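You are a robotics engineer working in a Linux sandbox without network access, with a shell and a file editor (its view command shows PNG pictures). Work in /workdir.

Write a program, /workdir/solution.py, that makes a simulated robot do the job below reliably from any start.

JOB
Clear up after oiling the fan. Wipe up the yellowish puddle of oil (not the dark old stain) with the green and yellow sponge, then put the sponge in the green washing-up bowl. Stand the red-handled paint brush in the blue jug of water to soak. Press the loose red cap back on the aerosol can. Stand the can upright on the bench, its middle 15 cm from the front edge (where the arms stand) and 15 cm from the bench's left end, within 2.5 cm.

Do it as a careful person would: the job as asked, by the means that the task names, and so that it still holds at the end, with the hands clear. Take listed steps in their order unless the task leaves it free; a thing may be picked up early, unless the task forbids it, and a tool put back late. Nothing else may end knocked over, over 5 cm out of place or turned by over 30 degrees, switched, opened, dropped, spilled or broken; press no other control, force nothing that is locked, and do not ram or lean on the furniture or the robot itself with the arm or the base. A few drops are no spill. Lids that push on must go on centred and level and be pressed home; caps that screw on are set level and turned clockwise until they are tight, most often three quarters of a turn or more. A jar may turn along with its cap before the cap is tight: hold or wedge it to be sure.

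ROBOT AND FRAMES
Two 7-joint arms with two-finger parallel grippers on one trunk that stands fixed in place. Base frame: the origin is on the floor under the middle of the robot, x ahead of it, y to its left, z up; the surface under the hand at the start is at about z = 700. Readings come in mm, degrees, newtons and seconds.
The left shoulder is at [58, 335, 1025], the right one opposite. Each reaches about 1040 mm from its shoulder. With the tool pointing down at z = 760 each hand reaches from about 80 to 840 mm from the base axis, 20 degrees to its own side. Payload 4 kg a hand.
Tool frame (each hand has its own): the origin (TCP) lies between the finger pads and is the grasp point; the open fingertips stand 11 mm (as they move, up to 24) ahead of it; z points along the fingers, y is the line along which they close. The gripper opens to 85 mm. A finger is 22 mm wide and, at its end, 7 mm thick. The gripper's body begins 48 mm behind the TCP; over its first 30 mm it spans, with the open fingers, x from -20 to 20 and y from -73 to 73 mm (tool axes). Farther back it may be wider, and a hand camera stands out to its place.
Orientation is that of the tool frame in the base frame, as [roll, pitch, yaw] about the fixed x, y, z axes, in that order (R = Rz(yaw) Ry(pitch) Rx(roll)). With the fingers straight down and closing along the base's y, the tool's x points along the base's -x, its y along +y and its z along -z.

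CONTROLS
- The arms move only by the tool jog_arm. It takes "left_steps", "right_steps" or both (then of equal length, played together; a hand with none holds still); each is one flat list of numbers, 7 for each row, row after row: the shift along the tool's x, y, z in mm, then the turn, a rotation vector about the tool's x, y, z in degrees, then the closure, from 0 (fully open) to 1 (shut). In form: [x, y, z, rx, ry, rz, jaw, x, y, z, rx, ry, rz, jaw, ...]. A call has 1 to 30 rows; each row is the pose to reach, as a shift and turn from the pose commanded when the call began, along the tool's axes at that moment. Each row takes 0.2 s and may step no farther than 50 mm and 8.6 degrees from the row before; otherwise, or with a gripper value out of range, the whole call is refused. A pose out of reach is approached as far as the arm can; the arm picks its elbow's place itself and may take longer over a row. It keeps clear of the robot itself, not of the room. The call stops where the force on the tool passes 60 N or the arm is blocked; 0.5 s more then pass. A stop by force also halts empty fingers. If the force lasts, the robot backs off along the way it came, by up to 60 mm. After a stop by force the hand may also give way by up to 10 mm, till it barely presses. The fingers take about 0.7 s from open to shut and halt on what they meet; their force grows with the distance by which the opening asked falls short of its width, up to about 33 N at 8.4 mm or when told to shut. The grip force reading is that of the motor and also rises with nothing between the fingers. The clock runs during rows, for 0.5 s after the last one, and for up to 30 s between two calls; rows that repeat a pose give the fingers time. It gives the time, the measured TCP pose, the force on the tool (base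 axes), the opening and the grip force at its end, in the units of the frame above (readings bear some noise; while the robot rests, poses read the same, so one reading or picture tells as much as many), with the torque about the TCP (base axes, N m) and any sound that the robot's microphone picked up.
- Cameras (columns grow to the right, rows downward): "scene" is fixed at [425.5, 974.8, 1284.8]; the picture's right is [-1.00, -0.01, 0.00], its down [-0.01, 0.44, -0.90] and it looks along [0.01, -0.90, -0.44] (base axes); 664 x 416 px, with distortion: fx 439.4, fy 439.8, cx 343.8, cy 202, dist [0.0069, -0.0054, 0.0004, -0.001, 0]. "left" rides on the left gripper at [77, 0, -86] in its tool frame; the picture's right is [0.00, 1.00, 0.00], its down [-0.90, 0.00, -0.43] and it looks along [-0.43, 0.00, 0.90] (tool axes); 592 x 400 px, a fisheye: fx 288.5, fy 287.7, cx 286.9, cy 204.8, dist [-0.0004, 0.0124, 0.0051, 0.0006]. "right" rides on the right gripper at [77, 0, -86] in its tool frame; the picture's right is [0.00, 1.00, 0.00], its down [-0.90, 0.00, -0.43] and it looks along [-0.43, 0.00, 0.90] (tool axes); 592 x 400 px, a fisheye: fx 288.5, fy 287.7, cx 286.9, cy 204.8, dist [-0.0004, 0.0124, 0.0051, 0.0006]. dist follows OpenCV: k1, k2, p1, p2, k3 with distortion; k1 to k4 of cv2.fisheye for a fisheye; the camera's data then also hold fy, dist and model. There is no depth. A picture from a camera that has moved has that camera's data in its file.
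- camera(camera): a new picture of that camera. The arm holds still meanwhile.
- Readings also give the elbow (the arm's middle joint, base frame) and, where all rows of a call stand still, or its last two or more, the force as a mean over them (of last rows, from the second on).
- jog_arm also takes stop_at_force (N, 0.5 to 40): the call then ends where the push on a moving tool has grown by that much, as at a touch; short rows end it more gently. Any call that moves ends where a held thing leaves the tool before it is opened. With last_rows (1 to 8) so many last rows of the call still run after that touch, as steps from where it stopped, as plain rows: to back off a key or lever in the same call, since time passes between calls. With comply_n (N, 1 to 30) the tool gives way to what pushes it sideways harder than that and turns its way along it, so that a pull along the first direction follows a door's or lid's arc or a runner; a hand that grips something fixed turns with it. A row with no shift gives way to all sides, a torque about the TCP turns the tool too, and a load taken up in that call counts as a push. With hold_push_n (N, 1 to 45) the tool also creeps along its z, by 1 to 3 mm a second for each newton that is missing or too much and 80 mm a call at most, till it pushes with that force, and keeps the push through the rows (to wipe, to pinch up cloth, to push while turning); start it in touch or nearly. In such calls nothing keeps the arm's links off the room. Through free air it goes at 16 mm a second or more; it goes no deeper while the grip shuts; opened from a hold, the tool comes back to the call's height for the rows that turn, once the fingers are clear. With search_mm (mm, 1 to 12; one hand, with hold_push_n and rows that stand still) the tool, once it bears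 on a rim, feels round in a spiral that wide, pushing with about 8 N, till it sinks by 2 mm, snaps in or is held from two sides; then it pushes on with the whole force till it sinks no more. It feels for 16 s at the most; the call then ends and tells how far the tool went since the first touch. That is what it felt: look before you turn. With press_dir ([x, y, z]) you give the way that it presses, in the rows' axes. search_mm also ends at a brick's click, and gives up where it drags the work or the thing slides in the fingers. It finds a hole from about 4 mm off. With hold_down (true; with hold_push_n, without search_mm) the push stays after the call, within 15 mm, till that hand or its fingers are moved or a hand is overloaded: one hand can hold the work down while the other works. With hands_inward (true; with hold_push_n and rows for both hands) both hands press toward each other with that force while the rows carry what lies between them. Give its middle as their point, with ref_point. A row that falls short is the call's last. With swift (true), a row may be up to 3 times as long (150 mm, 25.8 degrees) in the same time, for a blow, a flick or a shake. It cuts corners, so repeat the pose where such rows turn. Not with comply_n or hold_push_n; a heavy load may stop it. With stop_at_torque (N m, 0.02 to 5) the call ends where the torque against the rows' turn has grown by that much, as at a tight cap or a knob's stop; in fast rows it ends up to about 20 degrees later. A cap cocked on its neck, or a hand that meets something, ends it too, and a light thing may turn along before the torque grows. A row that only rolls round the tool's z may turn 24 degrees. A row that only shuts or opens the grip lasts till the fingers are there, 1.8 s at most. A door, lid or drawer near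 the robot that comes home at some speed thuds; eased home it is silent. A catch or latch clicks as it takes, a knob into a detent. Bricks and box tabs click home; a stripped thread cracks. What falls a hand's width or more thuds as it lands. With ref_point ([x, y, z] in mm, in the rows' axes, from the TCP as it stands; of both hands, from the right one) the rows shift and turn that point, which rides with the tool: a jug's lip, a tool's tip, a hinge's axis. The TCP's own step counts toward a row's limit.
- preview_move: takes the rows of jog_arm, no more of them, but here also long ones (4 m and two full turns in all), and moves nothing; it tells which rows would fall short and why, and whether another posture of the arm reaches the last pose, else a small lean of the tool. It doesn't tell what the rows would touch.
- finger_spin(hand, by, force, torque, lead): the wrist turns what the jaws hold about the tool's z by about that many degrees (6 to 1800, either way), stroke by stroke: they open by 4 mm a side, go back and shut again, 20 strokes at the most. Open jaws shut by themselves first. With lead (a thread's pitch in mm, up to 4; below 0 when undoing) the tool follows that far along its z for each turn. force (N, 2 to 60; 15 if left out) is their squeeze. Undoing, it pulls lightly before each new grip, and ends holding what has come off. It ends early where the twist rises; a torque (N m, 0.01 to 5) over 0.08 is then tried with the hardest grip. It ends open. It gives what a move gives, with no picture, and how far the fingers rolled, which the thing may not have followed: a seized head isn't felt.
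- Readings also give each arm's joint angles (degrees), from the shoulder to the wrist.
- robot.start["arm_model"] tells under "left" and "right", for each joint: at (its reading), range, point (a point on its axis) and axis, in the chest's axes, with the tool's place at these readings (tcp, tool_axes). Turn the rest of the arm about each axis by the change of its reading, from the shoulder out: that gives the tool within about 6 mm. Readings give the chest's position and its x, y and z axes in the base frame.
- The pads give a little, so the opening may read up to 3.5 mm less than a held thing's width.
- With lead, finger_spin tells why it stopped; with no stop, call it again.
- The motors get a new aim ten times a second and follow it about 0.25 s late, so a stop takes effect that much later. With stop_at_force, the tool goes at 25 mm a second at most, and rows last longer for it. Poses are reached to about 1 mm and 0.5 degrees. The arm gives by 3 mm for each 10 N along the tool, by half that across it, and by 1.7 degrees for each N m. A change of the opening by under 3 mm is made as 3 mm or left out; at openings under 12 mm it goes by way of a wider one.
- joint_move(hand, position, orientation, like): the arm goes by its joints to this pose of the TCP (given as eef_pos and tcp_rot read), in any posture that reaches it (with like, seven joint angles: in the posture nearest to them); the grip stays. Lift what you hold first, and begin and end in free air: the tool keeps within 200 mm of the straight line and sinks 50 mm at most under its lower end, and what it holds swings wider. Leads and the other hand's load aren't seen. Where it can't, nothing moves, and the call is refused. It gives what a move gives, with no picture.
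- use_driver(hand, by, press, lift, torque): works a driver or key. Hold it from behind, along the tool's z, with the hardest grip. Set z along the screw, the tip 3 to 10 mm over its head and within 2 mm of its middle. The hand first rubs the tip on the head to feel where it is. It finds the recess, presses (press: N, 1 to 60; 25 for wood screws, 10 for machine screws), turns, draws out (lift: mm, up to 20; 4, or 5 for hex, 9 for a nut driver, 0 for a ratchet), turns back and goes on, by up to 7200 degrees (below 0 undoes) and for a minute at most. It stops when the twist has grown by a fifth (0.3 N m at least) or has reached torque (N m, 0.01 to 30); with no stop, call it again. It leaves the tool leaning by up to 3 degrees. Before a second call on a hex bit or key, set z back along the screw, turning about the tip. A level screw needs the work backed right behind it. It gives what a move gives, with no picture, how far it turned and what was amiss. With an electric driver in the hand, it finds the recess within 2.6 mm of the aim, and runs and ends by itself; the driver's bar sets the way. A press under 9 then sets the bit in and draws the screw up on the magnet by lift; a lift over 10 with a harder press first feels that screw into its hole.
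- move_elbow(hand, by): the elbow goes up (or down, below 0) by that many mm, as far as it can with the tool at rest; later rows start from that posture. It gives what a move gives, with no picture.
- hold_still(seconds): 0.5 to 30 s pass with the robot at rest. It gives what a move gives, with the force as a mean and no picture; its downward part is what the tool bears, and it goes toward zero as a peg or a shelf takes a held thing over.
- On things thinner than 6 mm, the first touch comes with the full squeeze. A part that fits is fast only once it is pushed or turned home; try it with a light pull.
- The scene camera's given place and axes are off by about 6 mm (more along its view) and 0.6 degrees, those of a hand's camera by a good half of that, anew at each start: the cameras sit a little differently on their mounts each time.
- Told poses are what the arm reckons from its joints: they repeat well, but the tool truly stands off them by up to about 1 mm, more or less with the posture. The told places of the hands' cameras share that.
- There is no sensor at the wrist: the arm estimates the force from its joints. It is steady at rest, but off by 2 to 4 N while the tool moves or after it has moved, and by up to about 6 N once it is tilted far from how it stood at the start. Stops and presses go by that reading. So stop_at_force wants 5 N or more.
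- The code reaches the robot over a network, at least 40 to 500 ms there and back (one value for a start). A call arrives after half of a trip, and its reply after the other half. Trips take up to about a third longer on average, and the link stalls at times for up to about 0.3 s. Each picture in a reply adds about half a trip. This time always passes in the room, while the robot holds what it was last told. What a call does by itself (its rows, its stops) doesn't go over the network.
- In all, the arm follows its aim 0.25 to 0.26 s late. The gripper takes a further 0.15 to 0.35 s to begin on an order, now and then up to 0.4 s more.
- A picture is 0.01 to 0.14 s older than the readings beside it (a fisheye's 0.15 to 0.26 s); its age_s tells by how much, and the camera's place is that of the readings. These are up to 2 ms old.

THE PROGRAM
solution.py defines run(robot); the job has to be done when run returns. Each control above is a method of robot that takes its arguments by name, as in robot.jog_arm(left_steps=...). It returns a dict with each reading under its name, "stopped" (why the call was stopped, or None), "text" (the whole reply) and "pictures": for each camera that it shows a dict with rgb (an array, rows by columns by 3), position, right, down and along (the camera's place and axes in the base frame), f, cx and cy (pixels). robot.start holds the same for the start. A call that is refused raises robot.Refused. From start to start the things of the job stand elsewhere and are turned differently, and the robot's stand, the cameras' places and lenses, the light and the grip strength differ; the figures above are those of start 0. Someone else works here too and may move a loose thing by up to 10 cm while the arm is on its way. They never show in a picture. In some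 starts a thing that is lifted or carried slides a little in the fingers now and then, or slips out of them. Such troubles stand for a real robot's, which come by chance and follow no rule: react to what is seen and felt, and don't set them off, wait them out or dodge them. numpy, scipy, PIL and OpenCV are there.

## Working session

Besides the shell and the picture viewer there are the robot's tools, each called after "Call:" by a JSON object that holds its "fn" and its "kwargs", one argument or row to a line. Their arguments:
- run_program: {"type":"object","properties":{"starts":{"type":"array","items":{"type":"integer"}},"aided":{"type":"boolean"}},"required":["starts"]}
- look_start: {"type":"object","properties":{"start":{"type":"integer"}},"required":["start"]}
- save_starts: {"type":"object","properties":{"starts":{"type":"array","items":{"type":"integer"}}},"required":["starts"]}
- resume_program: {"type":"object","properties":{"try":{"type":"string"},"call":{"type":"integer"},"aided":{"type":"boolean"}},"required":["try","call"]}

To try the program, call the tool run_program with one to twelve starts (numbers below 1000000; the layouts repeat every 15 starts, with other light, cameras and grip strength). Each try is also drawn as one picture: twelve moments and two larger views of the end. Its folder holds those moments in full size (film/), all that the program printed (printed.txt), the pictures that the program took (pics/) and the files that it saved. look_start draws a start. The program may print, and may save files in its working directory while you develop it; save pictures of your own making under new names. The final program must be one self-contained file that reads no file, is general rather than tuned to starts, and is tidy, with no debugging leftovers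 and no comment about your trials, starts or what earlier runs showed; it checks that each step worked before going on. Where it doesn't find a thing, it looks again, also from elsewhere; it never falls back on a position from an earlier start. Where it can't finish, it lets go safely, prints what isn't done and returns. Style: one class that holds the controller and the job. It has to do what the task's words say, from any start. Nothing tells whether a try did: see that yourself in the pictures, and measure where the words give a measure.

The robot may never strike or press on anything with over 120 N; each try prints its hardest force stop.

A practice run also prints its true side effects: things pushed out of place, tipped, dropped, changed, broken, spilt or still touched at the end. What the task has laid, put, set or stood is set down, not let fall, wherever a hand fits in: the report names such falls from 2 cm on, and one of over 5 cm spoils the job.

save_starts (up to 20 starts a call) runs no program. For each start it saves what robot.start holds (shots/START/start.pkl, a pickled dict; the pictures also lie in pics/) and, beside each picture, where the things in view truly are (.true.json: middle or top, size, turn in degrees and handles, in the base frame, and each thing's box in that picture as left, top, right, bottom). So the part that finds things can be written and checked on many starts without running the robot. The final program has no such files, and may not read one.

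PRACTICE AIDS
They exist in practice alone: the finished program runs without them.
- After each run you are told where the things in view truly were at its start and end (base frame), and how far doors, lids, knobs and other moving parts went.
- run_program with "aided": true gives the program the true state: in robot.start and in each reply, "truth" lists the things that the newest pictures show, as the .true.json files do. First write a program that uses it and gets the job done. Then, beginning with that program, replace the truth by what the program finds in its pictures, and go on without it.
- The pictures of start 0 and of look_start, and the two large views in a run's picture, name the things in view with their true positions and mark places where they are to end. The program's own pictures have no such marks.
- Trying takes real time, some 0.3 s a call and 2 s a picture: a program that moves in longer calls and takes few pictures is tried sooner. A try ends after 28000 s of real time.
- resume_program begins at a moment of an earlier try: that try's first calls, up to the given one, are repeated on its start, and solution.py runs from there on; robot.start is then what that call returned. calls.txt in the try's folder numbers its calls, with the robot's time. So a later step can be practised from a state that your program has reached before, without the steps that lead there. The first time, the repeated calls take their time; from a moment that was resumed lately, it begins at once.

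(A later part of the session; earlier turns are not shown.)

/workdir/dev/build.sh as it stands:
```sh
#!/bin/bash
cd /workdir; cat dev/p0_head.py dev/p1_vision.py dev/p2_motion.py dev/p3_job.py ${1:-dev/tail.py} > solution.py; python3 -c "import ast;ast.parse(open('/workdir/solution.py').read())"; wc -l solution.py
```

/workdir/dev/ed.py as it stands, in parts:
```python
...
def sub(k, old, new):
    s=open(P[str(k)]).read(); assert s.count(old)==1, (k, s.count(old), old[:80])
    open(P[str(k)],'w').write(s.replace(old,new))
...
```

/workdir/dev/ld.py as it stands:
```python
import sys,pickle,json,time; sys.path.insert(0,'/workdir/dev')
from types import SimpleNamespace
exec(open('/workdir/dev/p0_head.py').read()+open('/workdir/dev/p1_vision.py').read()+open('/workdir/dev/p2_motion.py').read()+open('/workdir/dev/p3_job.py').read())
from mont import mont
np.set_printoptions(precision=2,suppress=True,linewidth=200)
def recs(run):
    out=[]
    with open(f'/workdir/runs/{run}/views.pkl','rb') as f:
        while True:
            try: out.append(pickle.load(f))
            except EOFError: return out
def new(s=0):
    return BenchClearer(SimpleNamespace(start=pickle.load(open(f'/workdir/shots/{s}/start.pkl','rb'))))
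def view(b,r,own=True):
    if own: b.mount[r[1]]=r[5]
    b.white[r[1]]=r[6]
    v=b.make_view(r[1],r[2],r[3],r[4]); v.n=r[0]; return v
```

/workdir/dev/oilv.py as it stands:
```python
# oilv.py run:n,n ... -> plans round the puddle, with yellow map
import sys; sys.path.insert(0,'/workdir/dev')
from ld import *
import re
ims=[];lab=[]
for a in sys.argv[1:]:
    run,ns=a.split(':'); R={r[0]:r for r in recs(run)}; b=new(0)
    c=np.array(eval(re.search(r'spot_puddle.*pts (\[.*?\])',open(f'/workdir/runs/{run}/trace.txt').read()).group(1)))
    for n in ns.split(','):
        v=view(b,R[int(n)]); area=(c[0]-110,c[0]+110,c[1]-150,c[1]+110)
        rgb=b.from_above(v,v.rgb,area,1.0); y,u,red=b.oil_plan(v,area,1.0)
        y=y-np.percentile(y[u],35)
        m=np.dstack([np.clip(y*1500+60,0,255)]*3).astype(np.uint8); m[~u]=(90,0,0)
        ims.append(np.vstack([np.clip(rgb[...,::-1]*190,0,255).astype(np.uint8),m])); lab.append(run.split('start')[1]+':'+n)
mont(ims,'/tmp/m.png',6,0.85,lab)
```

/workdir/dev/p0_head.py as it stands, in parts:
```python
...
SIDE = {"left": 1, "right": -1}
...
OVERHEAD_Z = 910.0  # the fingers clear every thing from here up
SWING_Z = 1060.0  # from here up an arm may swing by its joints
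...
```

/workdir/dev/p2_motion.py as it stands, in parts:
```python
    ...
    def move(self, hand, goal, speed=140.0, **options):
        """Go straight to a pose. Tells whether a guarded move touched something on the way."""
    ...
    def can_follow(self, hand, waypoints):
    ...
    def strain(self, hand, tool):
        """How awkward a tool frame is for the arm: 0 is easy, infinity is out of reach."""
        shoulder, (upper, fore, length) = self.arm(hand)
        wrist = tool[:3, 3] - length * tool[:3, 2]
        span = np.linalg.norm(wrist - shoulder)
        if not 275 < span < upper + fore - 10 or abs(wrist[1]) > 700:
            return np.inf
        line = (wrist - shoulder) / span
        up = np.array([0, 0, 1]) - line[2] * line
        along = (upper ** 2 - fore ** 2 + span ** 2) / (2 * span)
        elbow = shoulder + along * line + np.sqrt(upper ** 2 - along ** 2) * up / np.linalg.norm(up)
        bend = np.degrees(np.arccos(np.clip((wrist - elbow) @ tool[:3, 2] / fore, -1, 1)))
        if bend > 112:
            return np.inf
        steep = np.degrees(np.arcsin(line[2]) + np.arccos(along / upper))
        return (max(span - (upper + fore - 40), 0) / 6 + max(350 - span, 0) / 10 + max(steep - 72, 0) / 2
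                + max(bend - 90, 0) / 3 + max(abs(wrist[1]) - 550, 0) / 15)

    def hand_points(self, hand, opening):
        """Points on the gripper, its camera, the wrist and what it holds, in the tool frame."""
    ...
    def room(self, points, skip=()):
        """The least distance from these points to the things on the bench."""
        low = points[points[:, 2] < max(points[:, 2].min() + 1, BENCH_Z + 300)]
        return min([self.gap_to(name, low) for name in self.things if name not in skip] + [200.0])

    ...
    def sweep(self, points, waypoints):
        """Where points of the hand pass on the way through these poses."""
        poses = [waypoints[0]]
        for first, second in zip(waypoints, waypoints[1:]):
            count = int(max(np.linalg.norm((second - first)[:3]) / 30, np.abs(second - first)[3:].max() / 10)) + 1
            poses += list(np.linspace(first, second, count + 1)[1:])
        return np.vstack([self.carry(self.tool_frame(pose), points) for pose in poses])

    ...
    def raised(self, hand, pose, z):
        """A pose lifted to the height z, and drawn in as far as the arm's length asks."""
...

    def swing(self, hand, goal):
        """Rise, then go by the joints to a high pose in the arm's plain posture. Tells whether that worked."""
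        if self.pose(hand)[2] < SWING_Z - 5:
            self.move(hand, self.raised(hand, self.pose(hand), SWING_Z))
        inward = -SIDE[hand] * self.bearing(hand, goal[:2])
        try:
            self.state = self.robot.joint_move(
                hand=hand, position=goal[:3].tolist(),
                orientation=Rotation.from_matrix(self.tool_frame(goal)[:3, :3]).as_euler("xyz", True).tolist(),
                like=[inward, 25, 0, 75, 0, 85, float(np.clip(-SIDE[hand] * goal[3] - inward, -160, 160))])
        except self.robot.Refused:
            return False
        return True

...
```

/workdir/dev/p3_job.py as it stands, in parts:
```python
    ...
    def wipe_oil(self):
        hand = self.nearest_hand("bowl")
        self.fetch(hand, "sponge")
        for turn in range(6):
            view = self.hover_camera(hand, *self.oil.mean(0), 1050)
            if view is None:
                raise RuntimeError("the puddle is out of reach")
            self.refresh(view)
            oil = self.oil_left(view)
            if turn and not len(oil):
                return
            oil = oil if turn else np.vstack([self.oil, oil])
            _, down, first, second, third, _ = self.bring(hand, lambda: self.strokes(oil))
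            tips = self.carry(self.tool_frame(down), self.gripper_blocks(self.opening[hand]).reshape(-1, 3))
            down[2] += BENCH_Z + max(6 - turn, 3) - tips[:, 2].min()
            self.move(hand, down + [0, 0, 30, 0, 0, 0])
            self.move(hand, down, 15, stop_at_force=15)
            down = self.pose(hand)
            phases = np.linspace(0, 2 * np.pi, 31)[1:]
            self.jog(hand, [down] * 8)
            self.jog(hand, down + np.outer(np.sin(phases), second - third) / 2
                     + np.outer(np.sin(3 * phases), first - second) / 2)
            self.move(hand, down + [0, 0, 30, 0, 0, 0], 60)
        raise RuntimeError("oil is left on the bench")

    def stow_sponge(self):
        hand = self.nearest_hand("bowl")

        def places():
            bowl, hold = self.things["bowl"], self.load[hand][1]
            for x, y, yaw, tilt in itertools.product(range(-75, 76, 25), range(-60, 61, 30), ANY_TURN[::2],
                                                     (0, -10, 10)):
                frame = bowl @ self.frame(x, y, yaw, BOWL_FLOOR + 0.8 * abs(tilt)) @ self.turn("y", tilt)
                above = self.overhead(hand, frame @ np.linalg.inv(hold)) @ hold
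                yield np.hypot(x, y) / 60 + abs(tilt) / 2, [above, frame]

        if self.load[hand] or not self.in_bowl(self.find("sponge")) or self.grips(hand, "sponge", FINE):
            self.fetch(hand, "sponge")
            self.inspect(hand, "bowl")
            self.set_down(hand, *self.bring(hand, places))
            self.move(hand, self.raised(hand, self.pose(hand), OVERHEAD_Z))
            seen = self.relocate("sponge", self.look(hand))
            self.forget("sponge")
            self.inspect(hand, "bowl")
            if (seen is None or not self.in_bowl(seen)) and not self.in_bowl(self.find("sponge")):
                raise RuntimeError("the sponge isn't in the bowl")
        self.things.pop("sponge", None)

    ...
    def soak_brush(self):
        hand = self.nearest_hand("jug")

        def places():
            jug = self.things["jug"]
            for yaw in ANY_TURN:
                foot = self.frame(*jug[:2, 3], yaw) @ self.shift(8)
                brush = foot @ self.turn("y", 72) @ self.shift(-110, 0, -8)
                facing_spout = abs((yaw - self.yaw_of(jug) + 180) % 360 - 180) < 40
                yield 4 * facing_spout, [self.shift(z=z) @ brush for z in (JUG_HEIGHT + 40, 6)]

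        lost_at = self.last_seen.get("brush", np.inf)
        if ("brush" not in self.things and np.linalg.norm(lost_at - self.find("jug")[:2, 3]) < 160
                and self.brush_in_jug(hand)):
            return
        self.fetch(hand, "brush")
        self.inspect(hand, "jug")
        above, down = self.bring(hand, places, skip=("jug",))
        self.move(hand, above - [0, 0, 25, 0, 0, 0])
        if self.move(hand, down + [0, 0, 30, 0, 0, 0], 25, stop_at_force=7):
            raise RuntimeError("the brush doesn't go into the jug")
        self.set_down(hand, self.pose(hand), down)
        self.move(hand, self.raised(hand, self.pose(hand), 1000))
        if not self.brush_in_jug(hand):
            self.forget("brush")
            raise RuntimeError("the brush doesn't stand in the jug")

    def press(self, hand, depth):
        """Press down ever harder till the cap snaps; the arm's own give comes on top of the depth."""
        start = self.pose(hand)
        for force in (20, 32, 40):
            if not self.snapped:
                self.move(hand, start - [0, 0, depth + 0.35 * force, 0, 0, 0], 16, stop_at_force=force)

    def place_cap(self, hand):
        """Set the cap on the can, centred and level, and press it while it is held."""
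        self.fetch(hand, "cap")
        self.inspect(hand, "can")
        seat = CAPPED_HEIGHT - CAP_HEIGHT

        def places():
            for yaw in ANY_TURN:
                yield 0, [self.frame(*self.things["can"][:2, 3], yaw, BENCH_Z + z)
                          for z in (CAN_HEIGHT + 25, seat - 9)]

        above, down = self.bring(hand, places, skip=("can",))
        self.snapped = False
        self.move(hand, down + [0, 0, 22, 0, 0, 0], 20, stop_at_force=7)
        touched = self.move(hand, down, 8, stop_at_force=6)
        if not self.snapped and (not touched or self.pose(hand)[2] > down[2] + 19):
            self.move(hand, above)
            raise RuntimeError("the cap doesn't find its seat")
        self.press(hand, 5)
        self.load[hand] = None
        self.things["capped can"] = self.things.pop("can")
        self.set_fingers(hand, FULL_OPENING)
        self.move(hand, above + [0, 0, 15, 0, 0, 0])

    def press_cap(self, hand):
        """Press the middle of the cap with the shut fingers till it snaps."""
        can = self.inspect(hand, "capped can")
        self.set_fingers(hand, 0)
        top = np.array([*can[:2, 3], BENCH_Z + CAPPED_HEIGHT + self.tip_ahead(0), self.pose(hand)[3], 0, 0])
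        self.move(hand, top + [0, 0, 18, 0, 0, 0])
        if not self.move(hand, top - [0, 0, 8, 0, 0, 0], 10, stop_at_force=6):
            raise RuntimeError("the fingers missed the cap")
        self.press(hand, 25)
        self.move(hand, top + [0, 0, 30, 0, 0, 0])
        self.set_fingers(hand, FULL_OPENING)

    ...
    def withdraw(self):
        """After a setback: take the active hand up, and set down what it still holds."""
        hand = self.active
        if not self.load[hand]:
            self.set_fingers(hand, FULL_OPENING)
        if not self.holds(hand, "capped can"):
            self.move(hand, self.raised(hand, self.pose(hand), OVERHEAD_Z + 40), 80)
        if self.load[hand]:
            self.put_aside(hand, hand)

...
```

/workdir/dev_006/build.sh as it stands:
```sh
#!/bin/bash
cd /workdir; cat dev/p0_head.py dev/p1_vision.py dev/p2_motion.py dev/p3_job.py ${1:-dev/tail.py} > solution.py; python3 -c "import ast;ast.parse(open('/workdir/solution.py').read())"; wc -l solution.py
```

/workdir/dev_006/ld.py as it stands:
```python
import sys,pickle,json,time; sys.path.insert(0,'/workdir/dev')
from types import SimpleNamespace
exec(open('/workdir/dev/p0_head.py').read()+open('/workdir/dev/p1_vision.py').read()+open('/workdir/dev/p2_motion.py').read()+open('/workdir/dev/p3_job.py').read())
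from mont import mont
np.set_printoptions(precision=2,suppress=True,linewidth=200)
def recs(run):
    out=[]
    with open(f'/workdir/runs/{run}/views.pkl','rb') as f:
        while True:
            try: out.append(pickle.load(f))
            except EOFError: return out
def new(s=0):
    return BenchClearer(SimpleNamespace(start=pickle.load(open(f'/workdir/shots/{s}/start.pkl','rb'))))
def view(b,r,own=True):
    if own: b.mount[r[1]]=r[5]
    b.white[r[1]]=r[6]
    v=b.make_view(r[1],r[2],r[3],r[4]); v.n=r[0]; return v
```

```bash
cd /workdir; for s in 46 54 55 47; do echo == $s; awk '/> cap_can/{p=1} /> stand_can/{p=0} p' runs/009_start$s/trace.txt | sed -E 's/q\[[^]]*\]//; s/s\/[0-9]+ /s /' | cut -c1-150; done
```

```text
== 46
> cap_can()
> place_cap(left)
> pick(left,cap,FINE)
> swing(right,[480.0, -520.0, 1060.0, 0.0, 0.0, 0.0])
#131 244s r [434.1 -143.5 1060.6 -59.8 15.0 -26.0] F[-0.7 0.2 -1.0] o60.0 g0.0   
  = swing(right,[480.0, -520.0, 1060.0, 0.0, 0.0, 0.0]) True 
#134 256s l [590.7 -70.8 908.4 -19.2 0.2 0.3] F[-0.7 1.6 2.5] o85.1 g0.0   
#135 look left 
#136 258s l [590.2 -71.0 817.3 -19.2 -0.2 -0.0] F[-1.4 2.6 1.6] o85.1 g0.0   
#137 look left 
  = relocate(cap,v137) (589,-72,700 11d) q0.84
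#138 259s l [588.7 -71.9 782.4 -18.7 -0.0 -0.1] F[0.2 1.7 3.0] o85.1 g0.1   
#139 262s l [590.2 -72.2 731.7 -19.2 -0.0 -0.1] F[-0.2 1.5 2.1] o85.1 g0.1  [10] 
#140 263s l [590.3 -72.4 733.8 -19.2 -0.0 -0.1] F[-1.6 2.1 4.6] o61.9 g9.9   
#141 264s l [588.8 -71.7 741.7 -19.2 -0.0 -0.1] F[-0.9 0.2 1.4] o61.9 g9.5   
#142 266s l [589.1 -71.8 827.6 -19.2 -0.0 0.2] F[-0.4 1.8 -1.7] o61.9 g9.7   
  = pick(left,cap,FINE) True q0.84
> inspect(left,can)
#144 268s l [589.9 -71.4 939.9 -19.2 -0.0 0.2] F[0.4 1.2 -0.3] o61.9 g10.1   
#145 270s l [422.9 -114.0 940.9 -29.7 0.5 -0.2] F[0.8 2.1 -0.6] o61.9 g9.1   
#146 look left 
  = nozzle_from_above(v146,(490,-152,700 0d)) (488,-156,700 0d) q0.54
  = relocate(can,v146) (488,-156,700 0d) q0.37
  = inspect(left,can) (488,-156,700 0d) q0.37
#148 271s l [488.6 -156.5 919.8 -30.2 -0.5 0.2] F[-0.5 0.5 1.5] o61.9 g10.0   
#149 look left 
#150 274s l [488.6 -156.6 876.7 -30.2 0.2 -0.3] F[0.3 -0.4 0.8] o66.1 g24.2  [7] 
#151 277s l [489.6 -156.1 864.4 -30.2 0.1 -0.1] F[-0.8 1.9 0.5] o66.1 g23.4  [6] {'stopped': 'TOUCH'}
#152 279s l [489.8 -156.8 863.8 -30.1 0.4 -0.3] F[-1.4 5.2 15.4] o66.1 g23.7  [20] 
#153 280s l [492.0 -156.0 849.2 -29.8 0.2 -0.3] F[2.1 3.2 15.9] o65.7 g23.6  [32] {'heard': 'snap'}
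#154 282s l [491.8 -155.8 849.3 -29.8 0.2 -0.2] F[0.2 0.5 0.2] o85.1 g0.0   
#155 284s l [486.5 -156.8 923.2 -30.4 -0.7 0.2] F[-0.7 0.7 1.0] o85.1 g0.1   
== 54
> cap_can()
> place_cap(left)
> pick(left,cap,FINE)
> swing(right,[480.0, -520.0, 1060.0, 0.0, 0.0, 0.0])
#131 283s r [459.5 -383.4 1060.2 -119.8 -7.4 -12.8] F[-2.1 1.0 -0.9] o60.3 g0.0   
  = swing(right,[480.0, -520.0, 1060.0, 0.0, 0.0, 0.0]) True 
#134 296s l [541.4 -21.7 910.4 -42.3 0.1 0.1] F[0.3 0.1 1.0] o84.7 g0.1   
#135 look left 
#136 299s l [541.1 -20.1 817.7 -42.8 0.1 -0.4] F[1.5 -1.2 0.5] o84.7 g0.0   
#137 look left 
  = relocate(cap,v137) (541,-19,700 2d) q0.91
#138 300s l [541.2 -19.5 782.5 -42.4 -0.1 0.1] F[-0.5 -0.9 1.2] o84.7 g0.2   
#139 303s l [540.0 -18.7 730.6 -42.4 -0.1 0.1] F[-0.9 -1.3 1.3] o84.7 g0.0  [10] 
#140 306s l [540.6 -19.2 732.2 -42.7 -0.1 0.1] F[-1.6 -1.1 2.9] o62.9 g9.6   
#141 307s l [540.3 -18.9 742.5 -42.8 -0.1 0.1] F[0.4 0.1 -0.9] o62.9 g9.7   
#142 308s l [541.1 -19.6 827.7 -42.3 0.1 0.0] F[-0.2 0.6 -1.1] o62.9 g10.0   
  = pick(left,cap,FINE) True q0.91
> inspect(left,can)
#144 311s l [540.8 -19.0 940.1 -42.3 0.2 -0.1] F[0.5 -0.7 0.1] o62.9 g10.2   
#145 314s l [289.1 -23.8 940.6 -89.9 -0.2 -0.3] F[1.3 0.1 -0.3] o62.9 g10.4   
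#146 look left 
  = nozzle_from_above(v146,(290,-100,700 0d)) (288,-98,700 0d) q0.56
  = relocate(can,v146) (288,-98,700 0d) q0.37
  = inspect(left,can) (288,-98,700 0d) q0.37
#148 316s l [289.0 -98.0 918.2 -90.4 0.2 0.2] F[-0.4 0.1 0.8] o62.9 g9.8   
#149 look left 
#150 320s l [288.8 -98.2 875.9 -89.9 0.1 0.2] F[0.5 0.2 1.1] o65.9 g18.6  [7] 
#151 323s l [289.2 -98.6 862.7 -89.9 0.1 0.2] F[-0.3 -1.0 1.3] o65.9 g18.2  [6] {'stopped': 'TOUCH'}
#152 325s l [289.3 -99.2 856.6 -90.3 0.1 -0.3] F[0.6 -0.4 10.1] o65.9 g18.8  [20] 
#153 326s l [289.1 -99.5 847.3 -89.8 0.1 0.4] F[0.7 0.2 12.2] o65.9 g18.5  [32] 
#154 328s l [289.6 -99.6 845.3 -89.9 0.1 0.2] F[-0.7 -0.5 14.5] o65.5 g17.9  [40] 
#155 331s l [288.8 -99.4 846.3 -89.9 0.2 0.2] F[0.0 -0.8 0.3] o85.1 g0.0   
#156 332s l [289.4 -95.3 925.5 -89.9 -0.3 0.1] F[0.0 -1.0 -0.7] o85.1 g0.1   
> press_cap(left)
> inspect(left,capped can)
#158 334s l [287.9 -21.5 941.1 -90.4 -0.1 0.0] F[-1.5 -2.0 0.6] o85.1 g0.1   
#159 look left 
  = relocate(capped can,v159) (291,-98,700 0d) q0.93
  = inspect(left,capped can) (291,-98,700 0d) 
#160 337s l [288.1 -21.8 940.7 -90.4 -0.2 0.2] F[-1.6 -2.2 0.3] o0.0 g23.8   
#161 339s l [291.0 -98.8 919.0 -90.4 0.2 0.3] F[0.2 0.0 0.0] o0.0 g24.5   
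#162 342s l [290.6 -98.1 900.7 -90.4 0.3 -0.2] F[0.6 -1.6 1.0] o0.0 g19.8  [6] {'stopped': 'TOUCH'}
#163 344s l [291.0 -98.6 900.6 -90.4 0.2 -0.4] F[0.7 -0.3 2.4] o0.0 g19.8  [20] {'stopped': 'TOUCH'}
#164 347s l [291.1 -99.1 899.2 -90.4 0.4 -0.3] F[-1.4 -1.1 3.2] o0.0 g20.2  [32] {'stopped': 'TOUCH', 'heard': 'snap'}
#165 348s l [290.3 -97.4 931.2 -90.3 0.0 0.1] F[-0.4 -0.6 0.0] o0.0 g23.7   
#166 350s l [290.7 -97.8 931.1 -90.4 -0.5 0.1] F[-0.8 -0.6 -0.2] o85.1 g0.1   
== 55
> cap_can()
> place_cap(left)
> pick(left,cap,FINE)
> swing(right,[480.0, -520.0, 1060.0, 0.0, 0.0, 0.0])
#131 272s r [434.1 -334.9 1060.4 -60.0 0.0 -0.2] F[0.3 -1.5 0.0] o59.9 g0.1   
  = swing(right,[480.0, -520.0, 1060.0, 0.0, 0.0, 0.0]) True 
#134 282s l [538.6 -18.8 909.3 -13.4 0.0 0.1] F[0.1 0.2 -0.1] o85.1 g0.0   
#135 look left 
#136 284s l [538.6 -19.3 817.5 -13.7 0.0 0.1] F[0.1 0.6 -0.4] o85.1 g0.0   
#137 look left 
  = relocate(cap,v137) (539,-20,700 1d) q0.82
#138 286s l [539.5 -19.4 782.8 -13.4 -0.1 -0.2] F[-0.3 -0.6 1.9] o85.1 g0.1   
#139 289s l [538.4 -20.1 731.2 -13.5 -0.1 -0.1] F[0.6 0.2 1.3] o84.7 g0.1  [10] 
#140 291s l [538.4 -20.4 732.1 -13.5 -0.1 -0.2] F[1.3 0.1 2.4] o61.4 g9.9   
#141 292s l [539.2 -20.1 743.0 -14.0 0.2 0.0] F[0.9 0.7 -0.9] o61.4 g8.9   
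#142 294s l [538.9 -20.4 827.5 -13.5 -0.2 -0.1] F[1.1 1.1 0.5] o61.0 g9.6   
  = pick(left,cap,FINE) True q0.82
> inspect(left,can)
#144 296s l [537.4 -20.5 939.8 -13.5 -0.2 -0.1] F[-0.4 0.7 -0.5] o61.0 g10.4   
#145 298s l [355.2 -108.5 940.2 0.2 0.4 0.3] F[1.5 -0.9 -0.8] o61.0 g10.5   
#146 look left 
  = nozzle_from_above(v146,(432,-108,700 0d)) (435,-108,700 0d) q0.49
  = relocate(can,v146) (436,-108,700 0d) q0.37
  = inspect(left,can) (435,-108,700 0d) q0.37
#148 301s l [435.6 -108.3 917.8 0.0 -0.2 -0.3] F[1.4 1.6 1.9] o61.0 g10.0   
#149 look left 
#150 304s l [433.8 -107.9 875.1 0.0 -0.3 -0.3] F[0.6 -1.6 -0.2] o65.1 g25.6  [7] 
#151 308s l [434.7 -109.0 862.9 0.0 -0.2 -0.3] F[0.1 1.5 1.3] o65.1 g25.6  [6] {'stopped': 'TOUCH'}
#152 309s l [435.1 -109.7 862.6 -0.0 0.2 -0.1] F[-2.4 4.3 18.1] o65.1 g25.1  [20] 
#153 311s l [435.9 -109.7 846.7 0.1 0.1 -0.2] F[1.5 0.9 17.3] o64.8 g25.3  [32] 
#154 312s l [435.9 -109.6 846.7 0.1 0.0 -0.3] F[2.3 0.2 21.8] o64.8 g25.1  [40] 
#155 314s l [435.6 -109.3 846.9 0.0 0.0 -0.3] F[0.9 0.5 0.6] o84.7 g0.1   
#156 316s l [432.8 -105.9 919.6 0.0 -0.6 -0.3] F[0.3 0.9 2.0] o84.7 g0.0   
> press_cap(left)
> inspect(left,capped can)
#158 318s l [357.1 -107.7 941.7 0.1 0.0 -0.3] F[1.8 -0.5 0.7] o84.7 g0.0   
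#159 look left 
  = relocate(capped can,v159) (436,-110,700 0d) q0.88
  = inspect(left,capped can) (436,-110,700 0d) 
#160 321s l [357.6 -107.7 941.3 0.1 -0.2 -0.2] F[0.7 -0.7 0.3] o0.0 g34.6   
#161 322s l [435.9 -109.4 918.3 0.1 -0.3 0.3] F[-0.5 1.0 -0.9] o0.0 g35.2   
#162 326s l [436.0 -110.3 900.3 -0.0 0.3 -0.1] F[0.3 0.1 1.1] o0.0 g34.8  [6] {'stopped': 'TOUCH'}
#163 328s l [436.2 -111.2 899.2 -0.0 0.6 -0.2] F[0.3 0.3 1.7] o0.0 g35.4  [20] {'stopped': 'TOUCH', 'heard': 'snap'}
#164 329s l [435.5 -108.9 931.1 -0.0 -0.5 0.1] F[1.2 -0.2 -0.2] o0.0 g34.8   
#165 331s l [435.6 -109.1 930.7 -0.0 -0.5 0.1] F[1.2 -0.2 -0.1] o84.7 g0.0   
== 47
> cap_can()
> place_cap(left)
> pick(left,cap,FINE)
> swing(right,[480.0, -520.0, 1060.0, 0.0, 0.0, 0.0])
#119 228s r [499.2 -536.2 1059.9 60.0 0.2 -0.1] F[-0.1 -1.5 -0.6] o60.0 g0.1   
  = swing(right,[480.0, -520.0, 1060.0, 0.0, 0.0, 0.0]) True 
#122 238s l [538.3 -20.5 909.1 5.1 -0.0 0.1] F[-1.1 1.0 0.3] o85.2 g0.0   
#123 look left 
#124 239s l [538.7 -19.8 817.0 5.6 -0.1 0.1] F[-0.7 1.0 0.5] o85.2 g0.0   
#125 look left 
  = relocate(cap,v125) (538,-21,700 5d) q0.87
#126 241s l [537.6 -20.5 782.6 5.1 0.0 -0.0] F[0.3 0.1 0.2] o85.2 g0.1   
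#127 244s l [538.1 -20.7 731.3 5.7 -0.0 0.1] F[0.2 0.2 -0.5] o85.2 g0.1  [10] 
#128 246s l [538.3 -20.9 733.3 5.7 0.0 -0.0] F[0.1 0.5 2.0] o62.1 g10.7   
#129 247s l [537.9 -20.6 742.2 5.1 -0.1 0.1] F[-1.1 -0.2 -1.5] o62.1 g10.2   
#130 248s l [537.6 -19.9 827.2 5.2 0.1 -0.1] F[0.1 0.3 0.5] o62.1 g9.1   
  = pick(left,cap,FINE) True q0.87
> inspect(left,can)
#132 250s l [537.2 -19.8 940.3 5.2 0.1 -0.1] F[-0.3 -0.2 1.7] o62.1 g9.9   
#133 253s l [332.8 -80.3 940.0 0.1 0.2 0.2] F[0.1 0.3 1.3] o62.1 g9.9   
#134 look left 
  = nozzle_from_above(v134,(410,-80,700 0d)) (408,-81,700 0d) q0.49
  = relocate(can,v134) (410,-80,700 0d) q0.37
  = inspect(left,can) (408,-81,700 0d) q0.37
#136 255s l [409.3 -81.2 920.5 0.2 -0.4 -0.4] F[0.5 -0.2 1.0] o62.1 g10.0   
#137 look left 
#138 258s l [408.5 -81.3 875.9 0.7 0.2 0.1] F[-1.1 1.3 1.6] o65.7 g26.1  [7] 
#139 262s l [409.2 -81.8 863.4 0.7 0.4 -0.1] F[-0.9 0.6 1.0] o65.7 g25.8  [6] {'stopped': 'TOUCH'}
#140 263s l [409.4 -82.3 862.1 0.2 0.3 -0.3] F[-3.3 3.5 18.0] o65.7 g26.8  [20] {'heard': 'snap'}
#141 266s l [409.2 -82.0 862.1 0.2 0.2 -0.3] F[-0.5 1.1 0.1] o85.2 g0.0   
#142 267s l [409.1 -80.6 924.9 0.7 0.2 0.2] F[-0.3 1.4 -0.2] o85.2 g0.0   
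```

```bash
cd /workdir; sed -i 's/y,u,red=b.oil_plan(v,area,1.0)/P=b.oil_plan(v,area,1.0); y,u=P.yellow,P.usable/' dev/oilv.py; python3 dev/oilv.py 009_start46:77 009_start49:51 009_start53:78 009_start54:78 009_start56:71 009_start48:79 009_start59:74 009_start47:53 009_start55:74 009_start50:52 009_start57:75 009_start57:62
```

```text
(no output)
```

View /tmp/m.png

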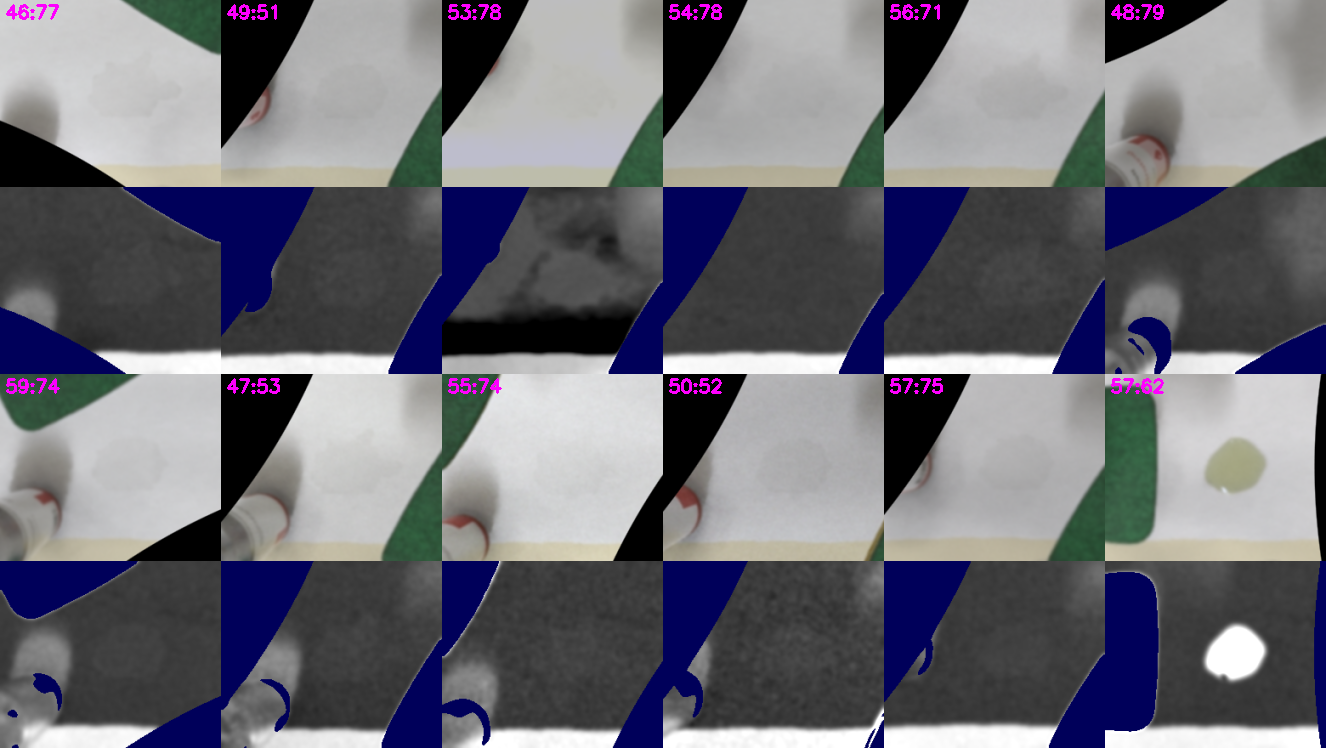

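```bash
cd /workdir; for r in runs/007_start* runs/006_start*; do n=$(grep -c "oil_left" $r/trace.txt 2>/dev/null); echo $r $n $(grep -oE "oil_left\(v[0-9]+" $r/trace.txt 2>/dev/null | sed 's/oil_left(v//' | tr '\n' ','); done; grep -h "look left" runs/009_start46/trace.txt | tr '\n' ' '
```

```text
runs/007_start31 0
runs/007_start32 5 38,50,71,92,113,
runs/007_start33 2 66,81,
runs/007_start35 2 37,48,
runs/007_start36 2 81,97,
runs/007_start37 2 71,83,
runs/007_start38 2 64,76,
runs/007_start39 0
runs/007_start40 2 64,75,
runs/007_start42 2 62,80,
runs/007_start43 2 38,50,
runs/007_start44 5 65,77,98,119,141,
runs/006_start15
runs/006_start20
runs/006_start23
runs/006_start26
#1 look left  #20 look left  #23 look left  #26 look left  #51 look left  #53 look left  #62 look left  #66 look left SLID [3.6, -0.0, 0.3][0.0, 0.0, -0.0] #69 look left  #77 look left  #78 look left  #81 look left  #85 look left  #91 look left  #92 look left  #95 look left  #135 look left  #137 look left  #146 look left  #149 look left  #158 look left  #160 look left  #168 look left  #174 look left  
```

```bash
cd /workdir; python3 dev/oilv.py 007_start32:38,50,71,92,113 009_start46:77 007_start44:65,77,98,119,141 009_start46:174
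```

```text
(no output)
```

View /tmp/m.png

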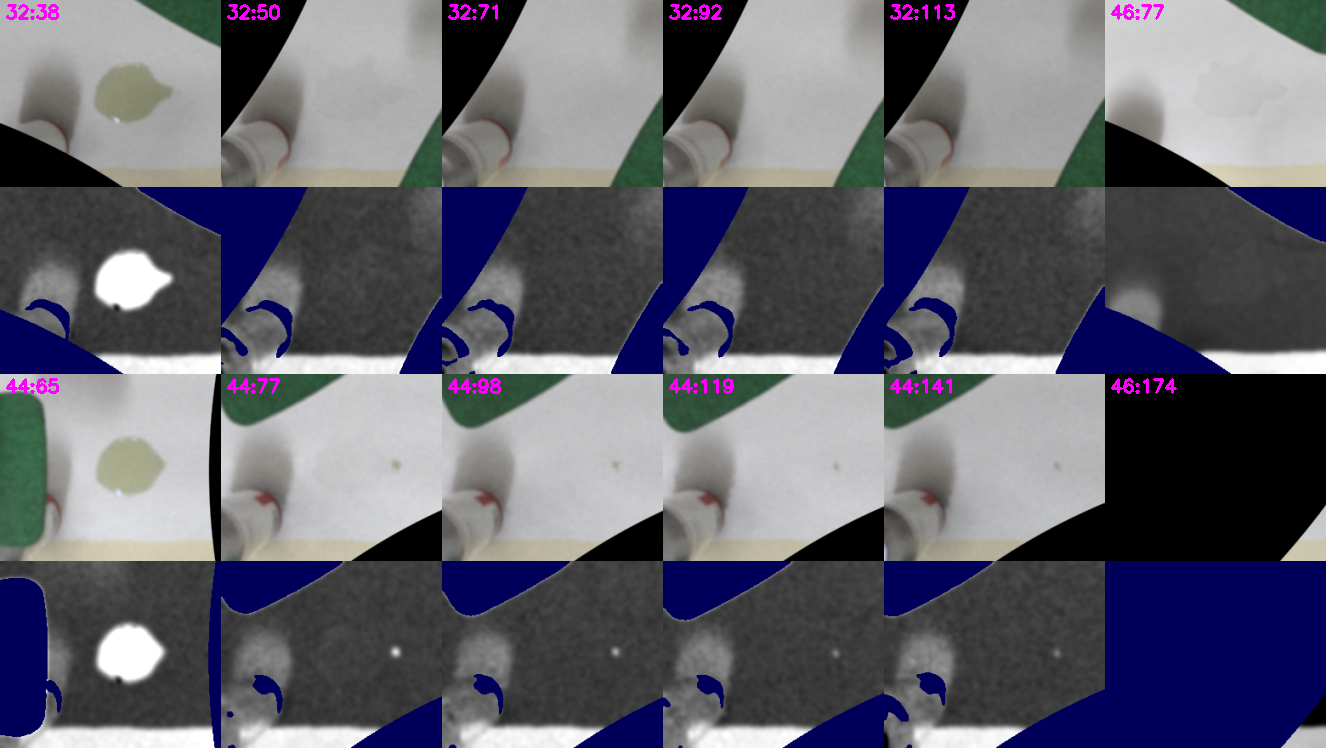

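```bash
cd /workdir; python3 dev/oilv.py 009_start46:77,78,135,146,158,160 009_start47:53,54,123,134,145,147 2>&1 | tail -3; grep -h "look left" runs/009_start47/trace.txt | tr '\n' ' '
```

```text
#1 look left  #20 look left  #23 look left  #26 look left  #29 look left  #31 look left  #40 look left SLID [3.5, 0.0, -0.6][0.0, 0.0, -0.0] #45 look left  #53 look left  #54 look left  #57 look left  #61 look left  #67 look left  #68 look left  #71 look left  #123 look left  #125 look left  #134 look left  #137 look left  #145 look left  #147 look left  #155 look left  #161 look left  
```

View /tmp/m.png

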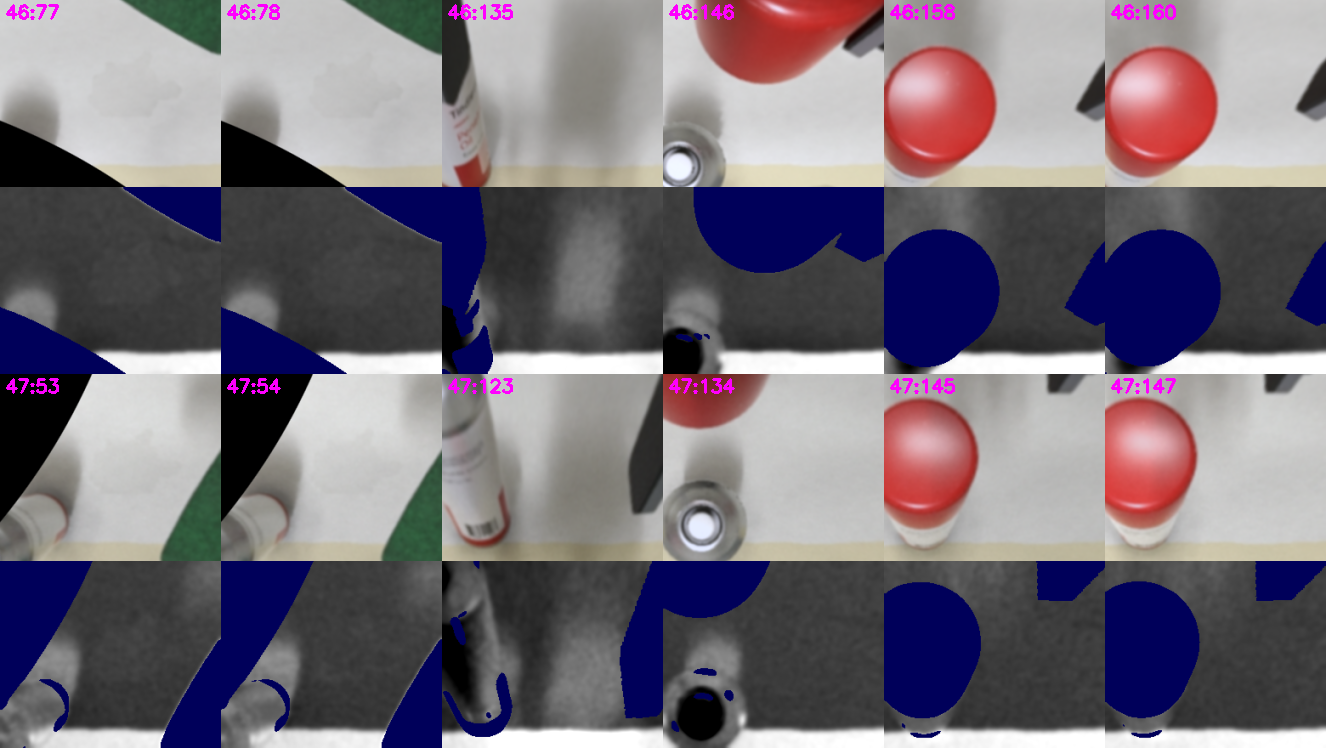

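```bash
cd /workdir/dev && cat ed.py && python3 - <<'E'
from ed import *
sub(2,'''        if not 275 < span < upper + fore - 10 or abs(wrist[1]) > 700:
            return np.inf''','''        apart = np.hypot(wrist[0] - shoulder[0], wrist[1] + shoulder[1])  # from the other shoulder
        if not 275 < span < upper + fore - 10 or abs(wrist[1]) > 700 or apart < 240:
            return np.inf''')
sub(2,'''                + max(bend - 90, 0) / 3 + max(abs(wrist[1]) - 550, 0) / 15)''','''                + max(bend - 90, 0) / 3 + max(abs(wrist[1]) - 550, 0) / 15 + max(360 - apart, 0) / 10)''')
sub(2,'''    def swing(self, hand, goal):
        """Rise, then go by the joints to a high pose in the arm's plain posture. Tells whether that worked."""
        if self.pose(hand)[2] < SWING_Z - 5:
            self.move(hand, self.raised(hand, self.pose(hand), SWING_Z))
''','''    def rise(self, hand, z):
        """Lift a hand to the height z: straight up or, if the arm can't, toward the middle of its side."""
        start, points = self.pose(hand), self.hand_points(hand, self.opening[hand])
        if start[2] > z - 5:
            return
        detours = ([self.raised(hand, start, low), np.array([450, SIDE[hand] * 200, z + 50, heading, 0, 0])]
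                   for low in OVERHEAD_Z - np.arange(0, 160, 50) for heading in (start[3], 0))
        ways = itertools.chain([[self.raised(hand, start, z)]],
                               (way for way in detours if self.room(self.sweep(points, way)) > 3))
        for pose in next((way for way in ways if self.can_follow(hand, way)), [self.raised(hand, start, z)]):
            self.move(hand, pose)

    def swing(self, hand, goal):
        """Rise, then go by the joints to a high pose in the arm's plain posture. Tells whether that worked."""
        self.rise(hand, SWING_Z)
''')
sub(3,'''            self.move(hand, self.raised(hand, self.pose(hand), OVERHEAD_Z))
            seen''','''            self.rise(hand, OVERHEAD_Z)
            seen''')
sub(3,'''        self.move(hand, self.raised(hand, self.pose(hand), 1000))''','''        self.rise(hand, 1000)''')
sub(3,'''            self.move(hand, self.raised(hand, self.pose(hand), OVERHEAD_Z + 40), 80)''','''            self.rise(hand, OVERHEAD_Z + 40)''')
sub(3,'''    def press(self, hand, depth):
        """Press down ever harder till the cap snaps; the arm's own give comes on top of the depth."""
        start = self.pose(hand)
        for force in (20, 32, 40):''','''    def press(self, hand, depth, forces):
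        """Press down ever harder till the cap snaps; the arm's own give comes on top of the depth."""
        start = self.pose(hand)
        for force in forces:''')
sub(3,"self.press(hand, 5)","self.press(hand, 5, (20,))")
sub(3,"self.press(hand, 25)","self.press(hand, 25, (20, 32, 40))")
E
cd /workdir; cat dev/mock0.py | head -120
```

```text
P={'0':'/workdir/dev/p0_head.py','1':'/workdir/dev/p1_vision.py','2':'/workdir/dev/p2_motion.py','3':'/workdir/dev/p3_job.py','t':'/workdir/dev/tail.py'}
import re
def sub(k, old, new):
    s=open(P[str(k)]).read(); assert s.count(old)==1, (k, s.count(old), old[:80])
    open(P[str(k)],'w').write(s.replace(old,new))
def fn(k, name, new):
    """replace the method called name by this text"""
    s=open(P[str(k)]).read()
    m=re.search(r'(    @staticmethod\n)?    def '+name+r'\(.*?(?=\n\n*    (def |@staticmethod|# ---)|\n*\Z)', s, re.S); assert m, name
    open(P[str(k)],'w').write(s[:m.start()]+new.strip('\n')+s[m.end():])
import sys,pickle,json,copy,os; sys.path.insert(0,'/workdir')
import numpy as np
from scipy.spatial.transform import Rotation
import solution as S
NAMES={'sponge':'sponge','bowl':'washing up bowl','brush':'paint brush','jug':'measuring jug','can':'penetrating oil can','cap':'lid'}
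class Refused(Exception): pass
class Mock:
    Refused=Refused
    def __init__(s,n):
        s.start=pickle.load(open(f'/workdir/shots/{n}/start.pkl','rb')); s.s={k:v for k,v in s.start.items() if k not in('pictures','arm_model')}
        s.T={t['name']:t for k in ('left','right','scene') for t in json.load(open(f'/workdir/shots/{n}/pics/000_{k}.true.json'))['things']}
        s.top=np.array(s.T['clear left end of the bench']['top']); s.T['lid']={'centre':s.top+[65,-150,0]}
        c=np.array(s.T['sponge']['corners']); d=c[2]-c[1]; d2=c[1]-c[0]; d=d if np.hypot(*d[:2])>np.hypot(*d2[:2]) else d2; s.T['sponge']['yaw']=np.degrees(np.arctan2(d[1],d[0]))
    def F(s,h):
        F=np.eye(4); F[:3,:3]=Rotation.from_euler('xyz',s.s[h+'_tcp_rot'],degrees=True).as_matrix(); F[:3,3]=s.s[h+'_eef_pos']; return F
    def jog_arm(s,**a):
        s.s=dict(s.s); s.s['stopped']=None
        for h in('left','right'):
            if h+'_steps' in a:
                r=np.array(a[h+'_steps']).reshape(-1,7); assert 1<=len(r)<=30
                assert np.linalg.norm(np.diff(np.vstack([[0,0,0],r[:,:3]]),axis=0),axis=1).max()<=50
                R=Rotation.from_rotvec(np.vstack([[0,0,0],r[:,3:6]]),degrees=True); assert np.degrees((R[:-1].inv()*R[1:]).magnitude()).max()<=8.6
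                F=s.F(h); D=np.eye(4); D[:3,:3]=R[-1].as_matrix(); D[:3,3]=r[-1,:3]; F=F@D
                s.s[h+'_eef_pos']=F[:3,3].tolist(); s.s[h+'_tcp_rot']=Rotation.from_matrix(F[:3,:3]).as_euler('xyz',degrees=True).tolist()
                q=list(s.s[h+'_joint angles']); F0=s.F(h)@np.linalg.inv(D)
                for row,Rr in zip(r,R[1:]):
                    D[:3,:3]=Rr.as_matrix(); q[6]=-S.SIDE[h]*B.pose_of(F0@D,-S.SIDE[h]*q[6])[3]
                s.s[h+'_joint angles']=q; s.s[h+'_opening']=round(max(85*(1-r[-1,6]),10)); s.s['clock']+=0.2*len(r)+.7; s.s[h+'_grasp_force']=5
                if a.get('stop_at_force')==6: s.s['stopped']='as much as was asked'
                if a.get('stop_at_force')==20: s.s['heard']='snap'
        return s.s
    def joint_move(s,hand,position,orientation,like):
        s.s=dict(s.s); s.s[hand+'_eef_pos']=position; s.s[hand+'_tcp_rot']=orientation; s.s[hand+'_joint angles']=like; s.s['clock']+=4; return s.s
    def preview_move(s,**a): return {'text':'ok'}
    def hold_still(s,**a): return s.s
    def camera(s,camera):
        p=dict(s.start['pictures'][camera]); D=s.F(camera)@np.linalg.inv(F0[camera])
        p['position']=D[:3,:3]@np.array(p['position'])+D[:3,3]
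        for k in ('right','down','along'): p[k]=D[:3,:3]@np.array(p[k])
        return {'pictures':{camera:p}}
if __name__=='__main__':
    os.chdir('/tmp')
    m=Mock(int(sys.argv[1]))
    class T(S.Traced):
        def calibrate(s,h,v): return v
        n_oil=0
        def spot(s,n,v): t=m.T[NAMES[n]]; return s.frame(*t['centre'][:2],t.get('yaw',0))
        def spot_puddle(s,v): return m.top[:2]+[-127,-111]+np.array([31*s.way(a) for a in range(0,360,10)])
        def spot_corner(s,v): return s.frame(*(m.top[:2]+[-255,270]))
        def bare_top(s,v):
            V=[s.make_view(h,m.start['pictures'][h],F0[h],85) for h in S.HANDS]; return S.BenchClearer.bare_top(s,V)
        def fit(s,n,v,f,st,steps): return np.array(st,float)
        def likeness(s,*a): return 1
        def relocate(s,n,v): return s.things[n]
        def brush_in_jug(s,h): return True
        def clutter(s,v): return None
        def project_off(s): pass
        def oil_left(s,v): return np.zeros((0,2))
        def nozzle_from_above(s,v,f): return f
    B=T(S.Counting(m)); F0={h:m.F(h) for h in S.HANDS}; B.run()
    os.remove("views.pkl"); os.rename("trace.txt",f"trace{sys.argv[1]}.txt"); print(round(m.s["clock"]))
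```

```bash
cd /workdir; dev/build.sh; nproc; for n in 0 1 2 3 4 5 6 7 8 9 10 11 12 13 14; do (mkdir -p /tmp/mk$n; sed "s#os.chdir('/tmp')#os.chdir('/tmp/mk$n')#" dev/mock0.py > /tmp/mk$n/m.py; timeout 550 python3 /tmp/mk$n/m.py $n 2>&1 | tr '\n' ' ' | sed "s/^/$n: /"; echo) & if (( n % 5 == 4 )); then wait; fi; done; wait; for n in 0 1 3 6 7 8 9 10 12 13 14; do echo -n "$n "; awk '/> put_aside/{p=1} /> pick/{p=0} p' /tmp/mk$n/trace$n.txt | grep '^#' | grep -v look | tail -2 | head -1 | cut -c1-70; echo; done
```

```text
1454 solution.py
2
4: The job is done. 226 
2: The job is done. 213 
1: The job is done. 261 
3: The job is done. 263 
0: The job is done. 252 
5: The job is done. 223 
8: The job is done. 260 
6: The job is done. 265 
9: The job is done. 263 
7: The job is done. 258 
13: The job is done. 225 
14: The job is done. 278 
10: The job is done. 255 
12: The job is done. 276 
11: The job is done. 257 
0 #46 74s/14 r [360.0 187.9 723.4 90.0 0.0 10.0] F[0.0 0.0 0.0] o85 g5 q

1 #46 73s/13 r [409.0 88.2 723.4 60.0 5.0 8.7] F[0.0 0.0 0.0] o85 g5 q[-

3 #46 75s/16 r [357.4 182.0 723.2 72.0 13.9 42.8] F[0.0 0.0 0.0] o85 g5 

6 #47 78s/10 r [353.8 134.4 723.2 42.0 33.4 30.1] F[0.0 0.0 0.0] o85 g5 

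7 #48 76s/15 r [288.6 143.4 724.2 78.0 7.3 34.2] F[0.0 0.0 0.0] o85 g5 q

8 #46 76s/14 r [403.2 144.8 730.3 18.2 37.0 28.5] F[0.0 0.0 0.0] o85 g5 

9 #46 75s/12 r [355.0 135.5 724.2 42.0 26.0 23.4] F[0.0 0.0 0.0] o85 g5 

10 #46 74s/14 r [359.0 138.2 723.4 60.0 5.0 8.7] F[0.0 0.0 0.0] o85 g5 q[

12 #47 80s/18 r [357.5 135.7 724.4 60.0 12.5 21.7] F[0.0 0.0 0.0] o85 g5 

13 
14 #46 76s/8 r [373.3 131.8 723.2 78.0 9.4 44.0] F[0.0 0.0 0.0] o85 g5 q[
```

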